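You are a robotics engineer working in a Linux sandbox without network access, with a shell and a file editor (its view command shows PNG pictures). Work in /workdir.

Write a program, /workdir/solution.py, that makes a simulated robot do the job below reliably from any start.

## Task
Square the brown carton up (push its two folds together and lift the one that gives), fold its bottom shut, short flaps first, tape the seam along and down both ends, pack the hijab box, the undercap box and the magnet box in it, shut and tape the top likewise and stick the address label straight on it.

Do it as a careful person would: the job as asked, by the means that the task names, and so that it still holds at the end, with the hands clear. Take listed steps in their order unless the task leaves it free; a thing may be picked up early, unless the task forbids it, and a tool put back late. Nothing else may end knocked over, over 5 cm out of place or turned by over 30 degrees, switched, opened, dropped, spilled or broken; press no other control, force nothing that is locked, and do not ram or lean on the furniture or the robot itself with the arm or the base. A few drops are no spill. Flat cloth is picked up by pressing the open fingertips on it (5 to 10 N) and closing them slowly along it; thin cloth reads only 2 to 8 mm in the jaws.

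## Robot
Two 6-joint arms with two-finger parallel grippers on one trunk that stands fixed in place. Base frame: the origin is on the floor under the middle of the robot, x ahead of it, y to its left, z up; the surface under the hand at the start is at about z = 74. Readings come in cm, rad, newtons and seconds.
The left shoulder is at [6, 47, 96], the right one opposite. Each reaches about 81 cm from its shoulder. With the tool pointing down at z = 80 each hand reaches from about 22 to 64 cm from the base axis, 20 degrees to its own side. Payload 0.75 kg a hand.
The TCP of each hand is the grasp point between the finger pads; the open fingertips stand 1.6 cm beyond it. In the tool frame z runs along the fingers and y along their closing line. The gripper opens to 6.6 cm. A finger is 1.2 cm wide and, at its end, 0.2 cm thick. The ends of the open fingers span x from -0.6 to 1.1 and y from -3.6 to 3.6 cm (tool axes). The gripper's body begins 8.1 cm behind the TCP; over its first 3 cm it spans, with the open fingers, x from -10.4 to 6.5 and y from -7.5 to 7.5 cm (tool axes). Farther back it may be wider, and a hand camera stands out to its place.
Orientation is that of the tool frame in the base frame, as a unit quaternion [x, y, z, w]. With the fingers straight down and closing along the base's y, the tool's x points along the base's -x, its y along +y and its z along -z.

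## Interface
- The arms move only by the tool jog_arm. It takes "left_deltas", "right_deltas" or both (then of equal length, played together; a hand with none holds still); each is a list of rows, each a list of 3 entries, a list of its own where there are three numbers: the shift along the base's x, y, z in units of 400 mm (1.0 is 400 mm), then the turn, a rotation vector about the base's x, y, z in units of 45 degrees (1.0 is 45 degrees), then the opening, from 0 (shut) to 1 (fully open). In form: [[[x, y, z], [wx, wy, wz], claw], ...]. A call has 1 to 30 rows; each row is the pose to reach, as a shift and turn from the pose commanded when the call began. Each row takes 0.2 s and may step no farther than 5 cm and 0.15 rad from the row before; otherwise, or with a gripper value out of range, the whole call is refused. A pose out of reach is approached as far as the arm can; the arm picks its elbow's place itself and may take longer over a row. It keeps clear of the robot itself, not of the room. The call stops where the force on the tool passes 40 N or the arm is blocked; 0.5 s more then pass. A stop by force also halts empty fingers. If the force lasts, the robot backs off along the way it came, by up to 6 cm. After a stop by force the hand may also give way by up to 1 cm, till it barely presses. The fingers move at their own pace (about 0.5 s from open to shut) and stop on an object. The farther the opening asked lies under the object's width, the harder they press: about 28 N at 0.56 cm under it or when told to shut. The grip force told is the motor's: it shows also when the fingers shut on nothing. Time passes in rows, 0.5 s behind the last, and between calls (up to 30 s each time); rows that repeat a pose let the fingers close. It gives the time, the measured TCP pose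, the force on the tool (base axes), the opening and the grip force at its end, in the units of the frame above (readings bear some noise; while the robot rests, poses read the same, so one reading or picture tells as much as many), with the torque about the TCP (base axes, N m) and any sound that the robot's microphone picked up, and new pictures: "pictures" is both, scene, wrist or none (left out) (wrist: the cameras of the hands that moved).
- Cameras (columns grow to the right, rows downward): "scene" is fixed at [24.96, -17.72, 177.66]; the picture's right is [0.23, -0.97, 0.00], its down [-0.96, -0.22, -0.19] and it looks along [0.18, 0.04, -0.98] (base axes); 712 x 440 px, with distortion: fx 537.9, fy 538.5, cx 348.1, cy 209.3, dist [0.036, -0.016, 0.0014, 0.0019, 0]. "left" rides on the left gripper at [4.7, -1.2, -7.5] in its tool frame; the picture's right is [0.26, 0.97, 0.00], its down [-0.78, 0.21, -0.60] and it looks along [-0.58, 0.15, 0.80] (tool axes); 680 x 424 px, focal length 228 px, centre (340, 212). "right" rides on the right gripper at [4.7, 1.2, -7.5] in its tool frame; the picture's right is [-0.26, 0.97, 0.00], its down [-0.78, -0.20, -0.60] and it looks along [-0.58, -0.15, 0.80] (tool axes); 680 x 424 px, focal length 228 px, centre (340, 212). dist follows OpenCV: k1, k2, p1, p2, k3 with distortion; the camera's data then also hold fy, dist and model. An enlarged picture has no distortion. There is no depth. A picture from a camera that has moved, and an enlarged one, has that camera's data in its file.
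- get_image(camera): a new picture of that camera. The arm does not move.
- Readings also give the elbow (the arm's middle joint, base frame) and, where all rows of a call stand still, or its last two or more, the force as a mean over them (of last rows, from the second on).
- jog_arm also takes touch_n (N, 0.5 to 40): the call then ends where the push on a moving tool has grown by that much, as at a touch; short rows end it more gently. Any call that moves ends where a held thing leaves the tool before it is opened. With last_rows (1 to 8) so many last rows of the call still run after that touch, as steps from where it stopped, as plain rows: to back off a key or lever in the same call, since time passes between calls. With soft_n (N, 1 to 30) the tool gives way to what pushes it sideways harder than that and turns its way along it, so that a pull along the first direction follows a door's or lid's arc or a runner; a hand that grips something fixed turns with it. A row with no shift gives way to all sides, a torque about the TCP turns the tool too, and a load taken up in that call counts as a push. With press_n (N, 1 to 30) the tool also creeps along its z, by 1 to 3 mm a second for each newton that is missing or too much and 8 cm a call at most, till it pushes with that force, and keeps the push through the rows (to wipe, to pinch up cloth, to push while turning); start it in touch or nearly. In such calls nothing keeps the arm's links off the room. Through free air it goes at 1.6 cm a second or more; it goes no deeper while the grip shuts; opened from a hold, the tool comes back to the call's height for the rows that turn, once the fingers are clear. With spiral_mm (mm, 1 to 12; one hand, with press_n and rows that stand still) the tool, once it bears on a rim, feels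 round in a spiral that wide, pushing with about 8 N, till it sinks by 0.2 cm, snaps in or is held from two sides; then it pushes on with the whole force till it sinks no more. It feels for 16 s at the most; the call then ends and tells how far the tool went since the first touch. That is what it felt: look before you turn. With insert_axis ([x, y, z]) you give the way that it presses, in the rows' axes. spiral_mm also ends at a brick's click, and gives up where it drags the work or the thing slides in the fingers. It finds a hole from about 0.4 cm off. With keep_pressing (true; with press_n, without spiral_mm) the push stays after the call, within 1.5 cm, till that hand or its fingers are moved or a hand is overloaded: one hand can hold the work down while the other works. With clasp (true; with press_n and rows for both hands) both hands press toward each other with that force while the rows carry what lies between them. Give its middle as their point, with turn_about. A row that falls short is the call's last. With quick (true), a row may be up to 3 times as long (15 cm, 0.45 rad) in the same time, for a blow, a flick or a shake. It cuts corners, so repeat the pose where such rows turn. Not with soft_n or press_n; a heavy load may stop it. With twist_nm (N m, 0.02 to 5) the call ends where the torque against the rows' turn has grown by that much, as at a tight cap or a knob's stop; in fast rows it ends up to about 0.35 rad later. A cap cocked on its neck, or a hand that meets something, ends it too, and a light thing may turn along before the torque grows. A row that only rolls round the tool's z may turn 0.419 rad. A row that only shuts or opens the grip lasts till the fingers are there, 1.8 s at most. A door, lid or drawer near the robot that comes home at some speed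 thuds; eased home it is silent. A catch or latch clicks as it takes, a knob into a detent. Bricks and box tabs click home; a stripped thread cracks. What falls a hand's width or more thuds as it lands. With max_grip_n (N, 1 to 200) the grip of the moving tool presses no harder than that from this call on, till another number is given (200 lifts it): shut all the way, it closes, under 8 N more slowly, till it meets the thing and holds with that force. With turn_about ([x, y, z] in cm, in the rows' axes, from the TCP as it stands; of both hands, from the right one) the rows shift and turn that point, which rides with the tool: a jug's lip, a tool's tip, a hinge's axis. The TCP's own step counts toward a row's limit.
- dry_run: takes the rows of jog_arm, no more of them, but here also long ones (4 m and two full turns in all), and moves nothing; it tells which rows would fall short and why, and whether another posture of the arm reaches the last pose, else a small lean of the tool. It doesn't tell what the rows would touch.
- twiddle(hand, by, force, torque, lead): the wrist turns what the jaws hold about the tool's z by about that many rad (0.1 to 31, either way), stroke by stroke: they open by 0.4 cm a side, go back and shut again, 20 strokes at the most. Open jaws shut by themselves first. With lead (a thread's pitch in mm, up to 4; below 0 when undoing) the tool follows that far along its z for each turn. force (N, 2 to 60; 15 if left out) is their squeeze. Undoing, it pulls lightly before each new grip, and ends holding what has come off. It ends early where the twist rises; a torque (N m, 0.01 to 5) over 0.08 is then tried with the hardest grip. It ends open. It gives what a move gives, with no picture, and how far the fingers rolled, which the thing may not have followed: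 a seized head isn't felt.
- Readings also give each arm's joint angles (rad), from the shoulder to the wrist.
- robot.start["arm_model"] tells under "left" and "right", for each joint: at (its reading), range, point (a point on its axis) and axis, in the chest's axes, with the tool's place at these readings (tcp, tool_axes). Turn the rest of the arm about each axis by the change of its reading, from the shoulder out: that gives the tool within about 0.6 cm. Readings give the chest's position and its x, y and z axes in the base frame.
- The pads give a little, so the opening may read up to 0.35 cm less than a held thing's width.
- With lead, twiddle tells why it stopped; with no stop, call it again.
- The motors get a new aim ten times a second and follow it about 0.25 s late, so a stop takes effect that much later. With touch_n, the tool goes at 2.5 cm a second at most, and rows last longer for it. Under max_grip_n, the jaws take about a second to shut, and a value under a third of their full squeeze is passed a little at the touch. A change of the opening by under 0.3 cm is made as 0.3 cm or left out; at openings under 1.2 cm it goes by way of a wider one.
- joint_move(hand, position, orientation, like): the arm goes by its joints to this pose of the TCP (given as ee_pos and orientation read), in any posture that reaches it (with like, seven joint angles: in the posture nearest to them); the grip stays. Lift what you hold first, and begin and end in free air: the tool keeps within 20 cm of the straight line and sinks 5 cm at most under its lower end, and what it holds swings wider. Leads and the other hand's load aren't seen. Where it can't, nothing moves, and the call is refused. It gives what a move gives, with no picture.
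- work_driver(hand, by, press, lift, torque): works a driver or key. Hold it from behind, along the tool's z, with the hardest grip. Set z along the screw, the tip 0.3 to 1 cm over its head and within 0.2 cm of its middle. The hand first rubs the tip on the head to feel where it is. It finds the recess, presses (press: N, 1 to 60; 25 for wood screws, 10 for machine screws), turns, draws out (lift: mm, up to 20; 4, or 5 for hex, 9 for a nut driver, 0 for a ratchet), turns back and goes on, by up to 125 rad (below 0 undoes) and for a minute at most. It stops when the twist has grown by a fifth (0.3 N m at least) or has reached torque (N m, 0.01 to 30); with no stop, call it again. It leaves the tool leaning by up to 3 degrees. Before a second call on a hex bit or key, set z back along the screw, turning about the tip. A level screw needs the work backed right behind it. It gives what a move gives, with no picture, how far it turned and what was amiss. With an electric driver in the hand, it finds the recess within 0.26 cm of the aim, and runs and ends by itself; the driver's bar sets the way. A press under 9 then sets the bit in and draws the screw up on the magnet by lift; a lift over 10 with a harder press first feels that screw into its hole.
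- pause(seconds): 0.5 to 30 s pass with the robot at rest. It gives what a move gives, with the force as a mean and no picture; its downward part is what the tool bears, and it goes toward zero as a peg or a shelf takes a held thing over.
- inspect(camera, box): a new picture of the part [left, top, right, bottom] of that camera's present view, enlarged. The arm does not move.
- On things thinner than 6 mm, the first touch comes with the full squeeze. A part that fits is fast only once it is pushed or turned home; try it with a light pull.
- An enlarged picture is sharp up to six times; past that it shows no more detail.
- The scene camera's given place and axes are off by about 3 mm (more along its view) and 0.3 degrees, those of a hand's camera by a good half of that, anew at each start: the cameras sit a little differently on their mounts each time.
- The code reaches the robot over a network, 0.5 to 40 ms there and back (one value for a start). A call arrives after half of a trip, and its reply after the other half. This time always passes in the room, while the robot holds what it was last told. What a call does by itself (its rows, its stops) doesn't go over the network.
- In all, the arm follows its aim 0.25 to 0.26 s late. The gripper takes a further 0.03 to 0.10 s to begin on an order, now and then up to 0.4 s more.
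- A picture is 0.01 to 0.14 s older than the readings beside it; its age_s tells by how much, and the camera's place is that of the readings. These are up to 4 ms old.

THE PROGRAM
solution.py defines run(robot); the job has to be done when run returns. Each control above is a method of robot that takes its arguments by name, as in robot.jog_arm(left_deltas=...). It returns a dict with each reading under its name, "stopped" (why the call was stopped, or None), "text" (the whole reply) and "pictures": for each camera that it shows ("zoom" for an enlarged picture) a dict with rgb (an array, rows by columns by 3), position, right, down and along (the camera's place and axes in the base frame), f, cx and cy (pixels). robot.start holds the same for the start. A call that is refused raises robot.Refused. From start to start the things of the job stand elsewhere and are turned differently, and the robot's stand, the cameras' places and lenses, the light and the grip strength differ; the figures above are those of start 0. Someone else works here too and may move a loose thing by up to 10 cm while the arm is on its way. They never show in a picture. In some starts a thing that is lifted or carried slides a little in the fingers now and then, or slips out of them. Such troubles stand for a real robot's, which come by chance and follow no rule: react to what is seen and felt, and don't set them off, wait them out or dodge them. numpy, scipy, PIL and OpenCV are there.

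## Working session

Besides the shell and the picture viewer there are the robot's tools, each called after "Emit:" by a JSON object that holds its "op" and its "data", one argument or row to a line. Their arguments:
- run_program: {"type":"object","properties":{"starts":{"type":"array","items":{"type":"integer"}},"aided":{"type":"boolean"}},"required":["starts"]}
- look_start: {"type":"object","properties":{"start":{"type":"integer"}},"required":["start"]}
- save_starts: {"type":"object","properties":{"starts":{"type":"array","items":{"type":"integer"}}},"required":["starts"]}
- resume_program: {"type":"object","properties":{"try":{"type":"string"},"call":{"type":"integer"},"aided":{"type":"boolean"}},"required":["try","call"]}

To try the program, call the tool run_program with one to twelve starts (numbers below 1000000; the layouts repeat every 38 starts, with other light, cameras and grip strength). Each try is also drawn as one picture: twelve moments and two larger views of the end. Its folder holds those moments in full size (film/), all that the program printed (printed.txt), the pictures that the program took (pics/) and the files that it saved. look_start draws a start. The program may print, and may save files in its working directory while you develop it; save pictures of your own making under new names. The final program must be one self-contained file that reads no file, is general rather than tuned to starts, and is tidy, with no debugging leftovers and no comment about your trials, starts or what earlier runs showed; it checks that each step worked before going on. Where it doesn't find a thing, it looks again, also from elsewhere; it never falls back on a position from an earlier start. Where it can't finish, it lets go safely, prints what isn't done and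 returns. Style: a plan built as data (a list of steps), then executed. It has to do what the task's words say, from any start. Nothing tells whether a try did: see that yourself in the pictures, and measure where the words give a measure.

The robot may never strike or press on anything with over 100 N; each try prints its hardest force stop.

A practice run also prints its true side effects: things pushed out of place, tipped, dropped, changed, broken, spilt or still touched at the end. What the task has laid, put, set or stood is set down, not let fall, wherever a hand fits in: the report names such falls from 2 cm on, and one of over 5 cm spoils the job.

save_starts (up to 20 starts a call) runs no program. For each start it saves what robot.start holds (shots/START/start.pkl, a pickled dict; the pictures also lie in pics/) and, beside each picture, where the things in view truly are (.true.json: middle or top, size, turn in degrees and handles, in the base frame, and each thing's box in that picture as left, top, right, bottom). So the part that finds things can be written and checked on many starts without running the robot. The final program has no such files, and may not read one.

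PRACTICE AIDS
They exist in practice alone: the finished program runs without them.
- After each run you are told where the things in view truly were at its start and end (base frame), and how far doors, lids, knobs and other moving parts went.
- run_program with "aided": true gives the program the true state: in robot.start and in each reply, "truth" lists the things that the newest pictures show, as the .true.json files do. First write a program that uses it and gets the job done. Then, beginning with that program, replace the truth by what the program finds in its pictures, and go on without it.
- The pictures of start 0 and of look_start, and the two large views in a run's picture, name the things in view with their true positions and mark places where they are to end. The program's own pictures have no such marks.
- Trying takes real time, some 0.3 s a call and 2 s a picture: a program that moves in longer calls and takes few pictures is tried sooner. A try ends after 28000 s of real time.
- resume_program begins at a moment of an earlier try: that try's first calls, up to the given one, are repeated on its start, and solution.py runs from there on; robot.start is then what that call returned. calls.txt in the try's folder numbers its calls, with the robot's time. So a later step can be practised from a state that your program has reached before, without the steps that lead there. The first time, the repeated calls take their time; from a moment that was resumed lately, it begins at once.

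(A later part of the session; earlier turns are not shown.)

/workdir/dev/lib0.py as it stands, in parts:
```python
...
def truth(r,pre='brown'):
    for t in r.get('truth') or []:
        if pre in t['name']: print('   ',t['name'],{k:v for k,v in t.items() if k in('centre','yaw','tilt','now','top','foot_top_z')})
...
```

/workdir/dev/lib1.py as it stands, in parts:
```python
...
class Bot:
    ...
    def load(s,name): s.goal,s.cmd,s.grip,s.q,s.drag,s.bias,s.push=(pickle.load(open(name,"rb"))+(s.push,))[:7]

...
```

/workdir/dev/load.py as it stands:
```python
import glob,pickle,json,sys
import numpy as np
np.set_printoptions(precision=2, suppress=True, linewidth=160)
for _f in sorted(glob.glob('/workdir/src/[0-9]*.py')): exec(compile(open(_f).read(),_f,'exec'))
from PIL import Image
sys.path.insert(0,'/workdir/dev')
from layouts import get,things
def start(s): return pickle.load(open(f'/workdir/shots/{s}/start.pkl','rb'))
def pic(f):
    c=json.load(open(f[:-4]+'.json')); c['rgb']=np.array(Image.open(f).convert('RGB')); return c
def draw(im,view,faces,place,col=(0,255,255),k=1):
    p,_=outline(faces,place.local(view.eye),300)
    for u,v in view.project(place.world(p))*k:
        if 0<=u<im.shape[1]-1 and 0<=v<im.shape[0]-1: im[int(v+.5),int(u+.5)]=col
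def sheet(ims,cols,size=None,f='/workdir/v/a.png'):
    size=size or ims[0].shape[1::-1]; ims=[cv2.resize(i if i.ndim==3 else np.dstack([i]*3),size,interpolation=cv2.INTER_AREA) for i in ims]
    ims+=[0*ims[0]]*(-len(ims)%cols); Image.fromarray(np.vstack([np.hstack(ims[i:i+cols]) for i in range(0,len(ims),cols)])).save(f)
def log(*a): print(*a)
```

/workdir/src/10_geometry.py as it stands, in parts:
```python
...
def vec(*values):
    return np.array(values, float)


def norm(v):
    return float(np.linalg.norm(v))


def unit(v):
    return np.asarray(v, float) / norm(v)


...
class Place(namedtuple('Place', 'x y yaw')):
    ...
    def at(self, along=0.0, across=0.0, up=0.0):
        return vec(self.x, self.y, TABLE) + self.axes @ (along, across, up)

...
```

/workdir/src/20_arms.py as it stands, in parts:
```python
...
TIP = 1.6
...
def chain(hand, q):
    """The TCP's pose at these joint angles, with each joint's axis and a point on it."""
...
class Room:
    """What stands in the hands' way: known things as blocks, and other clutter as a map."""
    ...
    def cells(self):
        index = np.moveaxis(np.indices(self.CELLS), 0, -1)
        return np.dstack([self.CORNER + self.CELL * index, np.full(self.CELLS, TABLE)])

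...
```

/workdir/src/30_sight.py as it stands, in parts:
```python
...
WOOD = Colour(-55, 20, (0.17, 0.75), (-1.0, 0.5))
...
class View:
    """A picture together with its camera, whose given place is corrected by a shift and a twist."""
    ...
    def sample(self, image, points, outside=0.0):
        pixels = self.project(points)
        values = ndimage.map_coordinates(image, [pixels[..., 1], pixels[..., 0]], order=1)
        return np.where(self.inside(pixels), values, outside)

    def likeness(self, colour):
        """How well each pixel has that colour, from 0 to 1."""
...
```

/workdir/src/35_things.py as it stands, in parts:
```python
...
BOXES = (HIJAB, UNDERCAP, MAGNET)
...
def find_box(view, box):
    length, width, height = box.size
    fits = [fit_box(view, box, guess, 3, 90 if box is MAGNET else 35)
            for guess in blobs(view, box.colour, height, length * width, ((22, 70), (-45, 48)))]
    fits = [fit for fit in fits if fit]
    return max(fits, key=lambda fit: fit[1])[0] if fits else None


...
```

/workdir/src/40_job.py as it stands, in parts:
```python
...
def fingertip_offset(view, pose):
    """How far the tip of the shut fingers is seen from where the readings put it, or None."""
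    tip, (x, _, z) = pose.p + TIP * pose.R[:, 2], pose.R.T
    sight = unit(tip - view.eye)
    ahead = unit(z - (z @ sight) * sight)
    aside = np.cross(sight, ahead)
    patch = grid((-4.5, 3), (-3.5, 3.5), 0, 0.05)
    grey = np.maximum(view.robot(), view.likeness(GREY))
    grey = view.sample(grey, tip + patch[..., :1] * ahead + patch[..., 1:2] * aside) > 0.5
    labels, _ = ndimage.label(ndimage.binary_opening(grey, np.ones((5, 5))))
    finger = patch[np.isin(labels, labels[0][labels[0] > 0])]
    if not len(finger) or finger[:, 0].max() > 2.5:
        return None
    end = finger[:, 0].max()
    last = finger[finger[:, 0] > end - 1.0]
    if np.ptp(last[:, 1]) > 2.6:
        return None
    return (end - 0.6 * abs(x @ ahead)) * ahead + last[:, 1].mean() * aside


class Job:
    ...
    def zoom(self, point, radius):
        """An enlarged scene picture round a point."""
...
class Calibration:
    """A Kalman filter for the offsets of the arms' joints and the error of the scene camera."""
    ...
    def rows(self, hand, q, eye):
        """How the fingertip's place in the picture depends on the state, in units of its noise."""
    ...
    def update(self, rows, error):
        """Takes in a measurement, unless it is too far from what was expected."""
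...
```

Emit:
{"op": "run_program", "data": {
  "starts": [12,1,29,10,36],
  "aided": true
}}

```text
start 12: the program ran to its end; ended at 77 s after 47 calls; force stops 0; side effects: none; picture: runs/070_start12/film.png
truly, at the start (base frame, cm): brown carton middle [42.6, -14.0, 74.2], turned -113.0 degrees; hijab box middle [35.5, 9.5, 75.9], turned 24.0 degrees; brown carton inside top [38.6, -12.2, 81.8], turned -113.0 degrees; undercap box middle [36.9, 24.4, 75.7], turned -94.0 degrees; magnet box middle [55.3, 6.1, 75.3], turned -96.0 degrees; address label middle [50.7, 20.2, 81.5], turned -63.0 degrees; brown carton left wall middle [44.0, -10.8, 74.8], turned to 2.0 degrees (shut 90.0, open 0.0); brown carton left bottom flap middle [36.2, -7.4, 74.8], turned to 0.0 degrees (shut 90.0, open 0.0); brown carton front bottom flap middle [34.5, -10.5, 74.2], turned to 0.0 degrees (shut 90.0, open 0.0); brown carton left top flap middle [51.8, -14.1, 74.8], turned to 0.0 degrees (shut 90.0, open 0.0); brown carton front top flap middle [50.8, -17.5, 74.2], turned to 0.0 degrees (shut 90.0, open 0.0); brown carton back wall middle [36.7, -27.8, 75.1], turned to 178.0 degrees (shut 90.0, open 0.0); brown carton back bottom flap middle [28.6, -24.3, 75.1], turned to 0.0 degrees (shut 90.0, open 0.0); brown carton back top flap middle [44.9, -31.3, 75.1], turned to 0.0 degrees (shut 90.0, open 0.0); label feeder middle [53.0, 21.4, 77.7], turned -63.0 degrees; rung bracket middle [32.5, 35.5, 76.1], turned -94.0 degrees
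truly, at the end (base frame, cm): brown carton middle [42.6, -14.0, 74.2], turned -113.0 degrees; hijab box middle [35.5, 9.5, 75.9], turned 24.0 degrees; brown carton inside top [38.6, -12.2, 81.8], turned -113.0 degrees; undercap box middle [36.9, 24.4, 75.7], turned -94.0 degrees; magnet box middle [55.3, 6.1, 75.3], turned -96.0 degrees; address label middle [50.7, 20.2, 81.5], turned -63.0 degrees; brown carton back wall middle [36.7, -27.8, 75.1], turned to 178.0 degrees (shut 90.0, open 0.0); brown carton back bottom flap middle [28.6, -24.3, 75.1], turned to 0.0 degrees (shut 90.0, open 0.0); brown carton back top flap middle [44.9, -31.3, 75.1], turned to 0.0 degrees (shut 90.0, open 0.0); red tape gun middle [44.3, -48.7, 76.9], turned 3.0 degrees; brown carton front bottom flap middle [34.5, -10.5, 74.2], turned to 0.0 degrees (shut 90.0, open 0.0); brown carton front top flap middle [50.8, -17.5, 74.2], turned to 0.0 degrees (shut 90.0, open 0.0); brown carton left wall middle [44.0, -10.8, 74.8], turned to 2.0 degrees (shut 90.0, open 0.0); brown carton left bottom flap middle [36.2, -7.4, 74.8], turned to 0.0 degrees (shut 90.0, open 0.0); rack frame middle [45.5, 72.0, 75.5], turned -90.0 degrees
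truly, parts that move: brown carton left wall turns from 90 (shut) to 0 (open) degrees: 2 at the start, 2 to 2 on the way, 2 at the end; brown carton left bottom flap turns from 90 (shut) to 0 (open) degrees: 0 at the start, 0 to 0 on the way, 0 at the end; brown carton front bottom flap turns from 90 (shut) to 0 (open) degrees: 0 at the start, 0 to 0 on the way, 0 at the end; brown carton left top flap turns from 90 (shut) to 0 (open) degrees: 0 at the start, 0 to 0 on the way, 0 at the end; brown carton front top flap turns from 90 (shut) to 0 (open) degrees: 0 at the start, 0 to 0 on the way, 0 at the end; brown carton back wall turns from 90 (shut) to 0 (open) degrees: 178 at the start, 178 to 178 on the way, 178 at the end; brown carton back bottom flap turns from 90 (shut) to 0 (open) degrees: 0 at the start, 0 to 0 on the way, 0 at the end; brown carton back top flap turns from 90 (shut) to 0 (open) degrees: 0 at the start, 0 to 0 on the way, 0 at the end

start 1: the program ran to its end; ended at 74 s after 48 calls; force stops 0; side effects: none; picture: runs/070_start1/film.png
truly, at the start (base frame, cm): brown carton middle [47.6, -5.5, 74.2], turned -75.0 degrees; hijab box middle [52.5, 12.8, 75.9], turned -165.0 degrees; brown carton inside top [43.3, -6.6, 81.8], turned -75.0 degrees; undercap box middle [57.2, 25.8, 75.7], turned -105.0 degrees; magnet box middle [37.5, 27.2, 75.3], turned -15.0 degrees; address label middle [69.2, 20.1, 81.5], turned -93.0 degrees; rung bracket middle [43.3, 40.5, 76.1], turned -90.0 degrees; rung bracket middle [49.1, 40.5, 76.1], turned -86.0 degrees; rung bracket middle [37.5, 40.5, 76.1], turned -94.0 degrees; rung bracket middle [54.9, 40.5, 76.1], turned -94.0 degrees; rung middle [51.5, 45.7, 75.9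], turned 0.0 degrees; rung bracket middle [60.7, 40.5, 76.1], turned -90.0 degrees; brown carton left bottom flap middle [38.5, -4.3, 74.8], turned to 0.0 degrees (shut 90.0, open 0.0); brown carton front bottom flap middle [39.1, -7.8, 74.2], turned to 0.0 degrees (shut 90.0, open 0.0); rung middle [51.5, 50.5, 75.9], turned 0.0 degrees; brown carton back bottom flap middle [43.0, -22.3, 75.1], turned to 0.0 degrees (shut 90.0, open 0.0)
truly, at the end (base frame, cm): brown carton middle [47.6, -5.5, 74.2], turned -75.0 degrees; hijab box middle [52.5, 12.8, 75.9], turned -165.0 degrees; brown carton inside top [43.3, -6.6, 81.8], turned -75.0 degrees; undercap box middle [57.2, 25.8, 75.7], turned -105.0 degrees; magnet box middle [37.5, 27.2, 75.3], turned -15.0 degrees; address label middle [69.2, 20.1, 81.5], turned -93.0 degrees; rung bracket middle [37.5, 40.5, 76.1], turned -94.0 degrees; rung bracket middle [43.3, 40.5, 76.1], turned -90.0 degrees; rung bracket middle [49.1, 40.5, 76.1], turned -86.0 degrees; red tape gun middle [51.0, -41.1, 76.9], turned 1.0 degrees; rung middle [51.5, 45.7, 75.9], turned 0.0 degrees; rung bracket middle [54.9, 40.5, 76.1], turned -94.0 degrees; rung middle [51.5, 50.5, 75.9], turned 0.0 degrees; rung rest middle [51.5, 50.5, 75.0], turned -90.0 degrees; rung middle [51.5, 55.3, 75.9], turned 0.0 degrees; brown carton right bottom flap middle [44.3, -25.6, 74.4], turned to -0.0 degrees (shut 90.0, open 0.0)
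truly, parts that move: brown carton left bottom flap turns from 90 (shut) to 0 (open) degrees: 0 at the start, 0 to 0 on the way, 0 at the end; brown carton front bottom flap turns from 90 (shut) to 0 (open) degrees: 0 at the start, 0 to 0 on the way, 0 at the end; brown carton back bottom flap turns from 90 (shut) to 0 (open) degrees: 0 at the start, 0 to 0 on the way, 0 at the end; brown carton left wall turns from 90 (shut) to 0 (open) degrees: 2 at the start, 2 to 2 on the way, 2 at the end; brown carton left top flap turns from 90 (shut) to 0 (open) degrees: 0 at the start, 0 to 0 on the way, 0 at the end; brown carton front top flap turns from 90 (shut) to 0 (open) degrees: 0 at the start, 0 to 0 on the way, 0 at the end; brown carton back wall turns from 90 (shut) to 0 (open) degrees: 178 at the start, 178 to 178 on the way, 178 at the end; brown carton back top flap turns from 90 (shut) to 0 (open) degrees: 0 at the start, 0 to 0 on the way, 0 at the end

start 29: the program ran to its end; ended at 72 s after 47 calls; force stops 0; side effects: none; picture: runs/070_start29/film.png
truly, at the start (base frame, cm): hijab box middle [46.6, 16.0, 75.9], turned -173.0 degrees; brown carton inside top [40.9, -7.4, 81.8], turned -99.0 degrees; undercap box middle [59.7, 31.6, 75.7], turned 159.0 degrees; magnet box middle [43.2, 28.8, 75.3], turned 136.0 degrees; address label middle [65.0, 16.7, 81.5], turned -92.0 degrees; brown carton left bottom flap middle [37.5, -3.3, 74.8], turned to 0.0 degrees (shut 90.0, open 0.0); brown carton front bottom flap middle [36.6, -6.7, 74.2], turned to 0.0 degrees (shut 90.0, open 0.0); brown carton back bottom flap middle [34.1, -21.5, 75.1], turned to 0.0 degrees (shut 90.0, open 0.0); brown carton left wall middle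 [45.9, -4.7, 74.8], turned to 2.0 degrees (shut 90.0, open 0.0); brown carton back wall middle [42.9, -22.9, 75.1], turned to 178.0 degrees (shut 90.0, open 0.0); rung bracket middle [37.5, 40.5, 76.1], turned -94.0 degrees; brown carton left top flap middle [54.3, -6.0, 74.8], turned to 0.0 degrees (shut 90.0, open 0.0); brown carton front top flap middle [54.1, -9.6, 74.2], turned to 0.0 degrees (shut 90.0, open 0.0); rung bracket middle [43.3, 40.5, 76.1], turned -90.0 degrees; brown carton back top flap middle [51.7, -24.4, 75.1], turned to 0.0 degrees (shut 90.0, open 0.0); rung bracket middle [49.1, 40.5, 76.1], turned -86.0 degrees
truly, at the end (base frame, cm): hijab box middle [46.6, 16.0, 75.9], turned -173.0 degrees; brown carton inside top [40.9, -7.4, 81.8], turned -99.0 degrees; undercap box middle [59.7, 31.6, 75.7], turned 159.0 degrees; magnet box middle [43.2, 28.8, 75.3], turned 136.0 degrees; address label middle [65.0, 16.7, 81.5], turned -92.0 degrees; rung bracket middle [37.5, 40.5, 76.1], turned -94.0 degrees; rung bracket middle [43.3, 40.5, 76.1], turned -90.0 degrees; rung bracket middle [49.1, 40.5, 76.1], turned -86.0 degrees; rung middle [51.5, 45.7, 75.9], turned 0.0 degrees; rung bracket middle [54.9, 40.5, 76.1], turned -94.0 degrees; rung middle [51.5, 50.5, 75.9], turned 0.0 degrees; rung rest middle [51.5, 50.5, 75.0], turned -90.0 degrees; red tape gun middle [49.6, -44.9, 76.9], turned 5.0 degrees; rung middle [51.5, 55.3, 75.9], turned 0.0 degrees; rung bracket middle [60.7, 40.5, 76.1], turned -90.0 degrees
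truly, parts that move: brown carton left bottom flap turns from 90 (shut) to 0 (open) degrees: 0 at the start, 0 to 0 on the way, 0 at the end; brown carton front bottom flap turns from 90 (shut) to 0 (open) degrees: 0 at the start, 0 to 0 on the way, 0 at the end; brown carton back bottom flap turns from 90 (shut) to 0 (open) degrees: 0 at the start, 0 to 0 on the way, 0 at the end; brown carton left wall turns from 90 (shut) to 0 (open) degrees: 2 at the start, 2 to 2 on the way, 2 at the end; brown carton back wall turns from 90 (shut) to 0 (open) degrees: 178 at the start, 178 to 178 on the way, 178 at the end; brown carton left top flap turns from 90 (shut) to 0 (open) degrees: 0 at the start, 0 to 0 on the way, 0 at the end; brown carton front top flap turns from 90 (shut) to 0 (open) degrees: 0 at the start, 0 to 0 on the way, 0 at the end; brown carton back top flap turns from 90 (shut) to 0 (open) degrees: 0 at the start, 0 to 0 on the way, 0 at the end

start 10: the program ran to its end; ended at 57 s after 43 calls; force stops 0; side effects: none; picture: runs/070_start10/film.png
truly, at the start (base frame, cm): brown carton middle [38.9, -12.4, 74.2], turned -86.0 degrees; hijab box middle [44.0, 14.5, 75.9], turned -120.0 degrees; brown carton inside top [34.4, -12.6, 81.8], turned -86.0 degrees; undercap box middle [31.1, 13.8, 75.7], turned 18.0 degrees; magnet box middle [38.8, 28.4, 75.3], turned 109.0 degrees; address label middle [57.0, 12.6, 81.5], turned -98.0 degrees; brown carton left bottom flap middle [30.2, -9.4, 74.8], turned to 0.0 degrees (shut 90.0, open 0.0); brown carton left wall middle [38.6, -8.8, 74.8], turned to 2.0 degrees (shut 90.0, open 0.0); brown carton front bottom flap middle [30.0, -12.9, 74.2], turned to 0.0 degrees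 (shut 90.0, open 0.0); brown carton left top flap middle [47.1, -8.3, 74.8], turned to 0.0 degrees (shut 90.0, open 0.0); rung bracket middle [38.3, 35.5, 76.1], turned -90.0 degrees; rung bracket middle [44.1, 35.5, 76.1], turned -86.0 degrees; brown carton front top flap middle [47.7, -11.8, 74.2], turned to 0.0 degrees (shut 90.0, open 0.0); brown carton back bottom flap middle [31.0, -27.9, 75.1], turned to 0.0 degrees (shut 90.0, open 0.0); rung bracket middle [32.5, 35.5, 76.1], turned -94.0 degrees; brown carton back wall middle [39.8, -27.3, 75.1], turned to 178.0 degrees (shut 90.0, open 0.0)
truly, at the end (base frame, cm): brown carton middle [38.9, -12.4, 74.2], turned -86.0 degrees; hijab box middle [44.0, 14.5, 75.9], turned -120.0 degrees; brown carton inside top [34.4, -12.6, 81.8], turned -86.0 degrees; undercap box middle [31.1, 13.8, 75.7], turned 18.0 degrees; magnet box middle [38.8, 28.4, 75.3], turned 109.0 degrees; address label middle [57.0, 12.6, 81.5], turned -98.0 degrees; rung bracket middle [32.5, 35.5, 76.1], turned -94.0 degrees; rung bracket middle [38.3, 35.5, 76.1], turned -90.0 degrees; rung bracket middle [44.1, 35.5, 76.1], turned -86.0 degrees; rung middle [46.5, 40.7, 75.9], turned 0.0 degrees; rung middle [46.5, 45.5, 75.9], turned 0.0 degrees; rung middle [46.5, 50.3, 75.9], turned 0.0 degrees; red tape gun middle [47.4, -47.5, 76.9], turned 21.0 degrees; rung rest middle [46.5, 45.5, 75.0], turned -90.0 degrees; rung bracket middle [49.9, 35.5, 76.1], turned -94.0 degrees; brown carton right bottom flap middle [31.6, -31.4, 74.4], turned to -0.0 degrees (shut 90.0, open 0.0)
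truly, parts that move: brown carton left bottom flap turns from 90 (shut) to 0 (open) degrees: 0 at the start, 0 to 0 on the way, 0 at the end; brown carton left wall turns from 90 (shut) to 0 (open) degrees: 2 at the start, 2 to 2 on the way, 2 at the end; brown carton front bottom flap turns from 90 (shut) to 0 (open) degrees: 0 at the start, 0 to 0 on the way, 0 at the end; brown carton left top flap turns from 90 (shut) to 0 (open) degrees: 0 at the start, 0 to 0 on the way, 0 at the end; brown carton front top flap turns from 90 (shut) to 0 (open) degrees: 0 at the start, 0 to 0 on the way, 0 at the end; brown carton back bottom flap turns from 90 (shut) to 0 (open) degrees: 0 at the start, 0 to 0 on the way, 0 at the end; brown carton back wall turns from 90 (shut) to 0 (open) degrees: 178 at the start, 178 to 178 on the way, 178 at the end; brown carton back top flap turns from 90 (shut) to 0 (open) degrees: 0 at the start, 0 to 0 on the way, 0 at the end

start 36: the program ran to its end; ended at 69 s after 47 calls; force stops 0; side effects: none; picture: runs/070_start36/film.png
truly, at the start (base frame, cm): hijab box middle [32.9, -2.3, 75.9], turned -128.0 degrees; brown carton inside top [43.6, -18.3, 81.8], turned -93.0 degrees; undercap box middle [49.5, 9.3, 75.7], turned -29.0 degrees; magnet box middle [41.8, 20.3, 75.3], turned 91.0 degrees; address label middle [63.0, 6.8, 81.5], turned -80.0 degrees; brown carton back bottom flap middle [38.3, -33.0, 75.1], turned to 0.0 degrees (shut 90.0, open 0.0); brown carton back wall middle [47.1, -33.5, 75.1], turned to 178.0 degrees (shut 90.0, open 0.0); brown carton front bottom flap middle [39.1, -18.0, 74.2], turned to 0.0 degrees (shut 90.0, open 0.0); brown carton left bottom flap middle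 [39.7, -14.5, 74.8], turned to 0.0 degrees (shut 90.0, open 0.0); brown carton left wall middle [48.2, -15.0, 74.8], turned to 2.0 degrees (shut 90.0, open 0.0); brown carton back top flap middle [56.0, -34.0, 75.1], turned to 0.0 degrees (shut 90.0, open 0.0); brown carton front top flap middle [56.9, -19.0, 74.2], turned to 0.0 degrees (shut 90.0, open 0.0); brown carton left top flap middle [56.7, -15.5, 74.8], turned to 0.0 degrees (shut 90.0, open 0.0); red tape gun middle [48.6, -53.3, 76.9], turned 2.0 degrees; rung bracket middle [32.5, 30.5, 76.1], turned -94.0 degrees; rung bracket middle [38.3, 30.5, 76.1], turned -90.0 degrees
truly, at the end (base frame, cm): hijab box middle [32.9, -2.3, 75.9], turned -128.0 degrees; brown carton inside top [43.6, -18.3, 81.8], turned -93.0 degrees; undercap box middle [49.5, 9.3, 75.7], turned -29.0 degrees; magnet box middle [41.8, 20.3, 75.3], turned 91.0 degrees; address label middle [63.0, 6.8, 81.5], turned -80.0 degrees; rung bracket middle [32.5, 30.5, 76.1], turned -94.0 degrees; rung bracket middle [38.3, 30.5, 76.1], turned -90.0 degrees; rung bracket middle [44.1, 30.5, 76.1], turned -86.0 degrees; rung middle [46.5, 35.7, 75.9], turned 0.0 degrees; rung middle [46.5, 40.5, 75.9], turned 0.0 degrees; red tape gun middle [48.6, -53.3, 76.9], turned 2.0 degrees; rung middle [46.5, 45.3, 75.9], turned 0.0 degrees; rung rest middle [46.5, 40.5, 75.0], turned -90.0 degrees; brown carton back bottom flap middle [38.3, -33.0, 75.1], turned to 0.0 degrees (shut 90.0, open 0.0); rung bracket middle [49.9, 30.5, 76.1], turned -94.0 degrees; brown carton back wall middle [47.1, -33.5, 75.1], turned to 178.0 degrees (shut 90.0, open 0.0)
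truly, parts that move: brown carton back bottom flap turns from 90 (shut) to 0 (open) degrees: 0 at the start, 0 to 0 on the way, 0 at the end; brown carton back wall turns from 90 (shut) to 0 (open) degrees: 178 at the start, 178 to 178 on the way, 178 at the end; brown carton front bottom flap turns from 90 (shut) to 0 (open) degrees: 0 at the start, 0 to 0 on the way, 0 at the end; brown carton left bottom flap turns from 90 (shut) to 0 (open) degrees: 0 at the start, 0 to 0 on the way, 0 at the end; brown carton left wall turns from 90 (shut) to 0 (open) degrees: 2 at the start, 2 to 2 on the way, 2 at the end; brown carton back top flap turns from 90 (shut) to 0 (open) degrees: 0 at the start, 0 to 0 on the way, 0 at the end; brown carton front top flap turns from 90 (shut) to 0 (open) degrees: 0 at the start, 0 to 0 on the way, 0 at the end; brown carton left top flap turns from 90 (shut) to 0 (open) degrees: 0 at the start, 0 to 0 on the way, 0 at the end
```

```bash
cd /workdir/dev; cat > t21.py <<'E'
from load import *
S={}
for s in(12,1,29,10,36):
    d=f'/workdir/runs/070_start{s}'; v0=View(pic(sorted(glob.glob(d+'/pics/*scene.png'))[-1])); T=json.load(open(d+'/truth.json'))
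    obs=[]
    for (h,m),f in zip(pickle.load(open(d+'/dbg.pkl','rb')),sorted(glob.glob(d+'/pics/*zoom.png'))):
        obs.append((h,m,View(pic(f),balance=v0.balance)))
    es=[(vec(*T[b.name]['centre']),find_box(v0,b)) for b in BOXES]
    S[s]=(v0,obs,[(c,(p.at()-c)[:2]) for c,p in es if p])
    print(s,[l.strip() for l in open(d+'/log.txt') if 'box' in l])
for bias in(0,.2,.4,.6):
  print('bias',bias)
  for s,(v0,obs,es) in S.items():
    cal=Calibration(); A=[];b=[]
    for h,m,v in obs:
        pose=chain(h,m+cal.state[cal.JOINTS[h]])[0]; o=fingertip_offset(v,pose)
        if o is None: continue
        tip=pose.p+TIP*pose.R[:,2]; si=unit(tip-v.eye); ah=unit(pose.R[:,2]-(pose.R[:,2]@si)*si); o=o+bias*ah
        R=cal.rows(h,m+cal.state[cal.JOINTS[h]],v.eye); st=cal.state.copy(); st[12:]=0
        z=o/.15+R@st; A.append(R); b.append(z); cal.update(R,z-R@cal.state)
    res=np.array([np.linalg.norm(z-R@cal.state)*.15 for R,z in zip(A,b)])
    out=[]
    for c,e in es:
        si=unit(c-v0.eye); m=cal.state[12:15]+np.cross(cal.state[15:],c-v0.eye); out.append(e+(m-m[2]/si[2]*si)[:2])
    print(s,len(res),'rms',np.sqrt((res**2).mean()).round(2),'max',res.max().round(2),'box err',np.mean(out,0),np.degrees(cal.state[:12]).round(1))
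E
python t21.py
```

```text
12 ['hijab box [ 0.84 -0.05 -1.9 ]', 'undercap box [ 0.44 -0.05 -1.7 ]', 'magnet box [ 0.69  0.33 -1.3 ]']
1 ['hijab box [ 0.4  -0.05 -1.9 ]', 'undercap box [ 0.55 -0.05 -1.7 ]', 'magnet box [ 0.54  0.05 -1.3 ]']
29 ['hijab box [ 0.12 -0.03 -1.9 ]', 'undercap box [ 0.34  0.05 -1.7 ]', 'magnet box [ 0.17  0.07 -1.3 ]']
10 ['hijab box [-0.23  0.04 -1.9 ]', 'undercap box [ 0.13  0.06 -1.7 ]', 'magnet box [ 0.05 -0.04 -1.3 ]']
36 ['hijab box [ 0.58  0.15 -1.9 ]', 'undercap box [ 0.37 -0.02 -1.7 ]', 'magnet box [ 0.51 -0.02 -1.3 ]']
bias 0
12 11 rms 0.3 max 0.58 box err [0.56 0.21] [-1.6  0.   0.3  3.7 -0.6 -0.   0.8 -0.1  0.  -1.7 -0.5 -0. ]
1 10 rms 0.17 max 0.39 box err [0.53 0.01] [ 0.4 -0.3  0.5 -0.2 -1.3  0.   0.8  0.6 -0.8 -2.5  1.5  0. ]
29 10 rms 0.1 max 0.15 box err [ 0.29 -0.01] [ 0.3  0.2 -0.2 -1.2  0.1 -0.  -0.6 -0.7  1.3  1.  -1.7 -0. ]
10 10 rms 0.11 max 0.23 box err [-0.04  0.01] [ 0.1 -0.  -0.  -1.   0.7  0.   0.1  0.3 -0.3 -0.2  1.1  0. ]
36 10 rms 0.13 max 0.23 box err [0.54 0.  ] [-1.4  0.2  0.   2.6  0.3 -0.  -0.8 -0.8  1.4  2.  -2.  -0. ]
bias 0.2
12 11 rms 0.27 max 0.49 box err [0.44 0.09] [-1.6  0.1  0.2  3.8 -0.4 -0.   0.9 -0.   0.1 -1.9 -0.4  0. ]
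1 10 rms 0.11 max 0.26 box err [0.27 0.11] [ 0.5 -0.4  0.7 -0.4 -1.3 -0.   1.   0.6 -1.  -2.8  1.6  0. ]
29 10 rms 0.07 max 0.1 box err [0.05 0.17] [ 0.4 -0.  -0.1 -1.4  0.2 -0.  -0.4 -0.5  0.9  0.7 -1.2 -0. ]
10 10 rms 0.12 max 0.26 box err [-0.27  0.02] [ 0.4  0.  -0.2 -1.4  0.8 -0.   0.2  0.2 -0.1 -0.6  0.6  0. ]
36 10 rms 0.11 max 0.18 box err [0.29 0.02] [-1.1  0.2  0.1  2.6  0.2  0.  -0.6 -0.7  1.2  1.8 -1.8 -0. ]
bias 0.4
12 11 rms 0.24 max 0.39 box err [ 0.3  -0.06] [-1.6  0.1  0.1  3.8 -0.2 -0.   1.   0.   0.1 -2.2 -0.4  0. ]
1 10 rms 0.1 max 0.15 box err [0.02 0.22] [ 0.6 -0.5  0.8 -0.6 -1.3 -0.   1.2  0.8 -1.4 -3.1  2.   0. ]
29 10 rms 0.06 max 0.11 box err [-0.18  0.35] [ 0.5 -0.2  0.1 -1.6  0.2  0.  -0.2 -0.3  0.6  0.3 -0.8 -0. ]
10 10 rms 0.12 max 0.28 box err [-0.46  0.05] [ 0.7  0.  -0.3 -1.8  1.  -0.   0.4  0.2 -0.2 -1.1  0.5  0. ]
36 10 rms 0.1 max 0.19 box err [0.03 0.01] [-0.9  0.1  0.1  2.4  0.   0.  -0.5 -0.6  1.1  1.7 -1.8  0. ]
bias 0.6
12 11 rms 0.23 max 0.37 box err [ 0.19 -0.2 ] [-1.6  0.1  0.   3.9 -0.1  0.   1.   0.   0.2 -2.5 -0.4 -0. ]
1 10 rms 0.13 max 0.22 box err [-0.23  0.29] [ 0.7 -0.6  0.8 -1.  -1.3 -0.   1.3  0.9 -1.5 -3.4  2.1  0. ]
29 10 rms 0.09 max 0.16 box err [-0.42  0.52] [ 0.6 -0.4  0.3 -1.9  0.1  0.  -0.  -0.1  0.2  0.  -0.4 -0. ]
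10 10 rms 0.14 max 0.29 box err [-0.66  0.08] [ 1.   0.  -0.4 -2.2  1.2 -0.   0.6  0.2 -0.2 -1.6  0.4 -0. ]
36 10 rms 0.11 max 0.23 box err [-0.2  -0.02] [-0.6  0.1  0.1  2.4 -0.1  0.  -0.3 -0.5  1.   1.5 -2.   0. ]
```

```bash
cd /workdir; sed -i 's/    return (end - 0.6 \* abs(x @ ahead)) \* ahead + last\[:, 1\].mean() \* aside/    return (end + 0.3 - 0.6 * abs(x @ ahead)) * ahead + last[:, 1].mean() * aside/' src/40_job.py; sed -i '/job.dbg=/d;/^            log(arm.hand, pose.p/d' src/40_job.py; cd dev; cat >> load.py <<'E'
def tucked():
    o={}
    for d in sorted(glob.glob('/workdir/runs/06[79]*')+glob.glob('/workdir/runs/070*')):
        o[int(d.split('start')[1])]=sorted(glob.glob(d+'/pics/*scene.png'))[1]
    return o
def ortho(v,pts): return np.dstack([v.sample(v.rgb[...,k].astype(np.float32),pts) for k in range(3)]).astype(np.uint8)[::-1,::-1]
E
cat > t22.py <<'E'
from load import *
ims=[]
for s,f in tucked().items():
    v=View(pic(f)); pts=Room().cells(); im=ortho(v,pts); w=v.sample(v.likeness(WOOD),pts)[::-1,::-1]
    m=im.copy(); m[w<.5]=(m[w<.5]*.3+[0,0,170]).astype(np.uint8); cv2.putText(m,str(s),(3,14),0,.5,(255,255,0)); ims.append(np.vstack([im,m]))
sheet(ims,5)
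E
python t22.py
```

```text
(no output)
```

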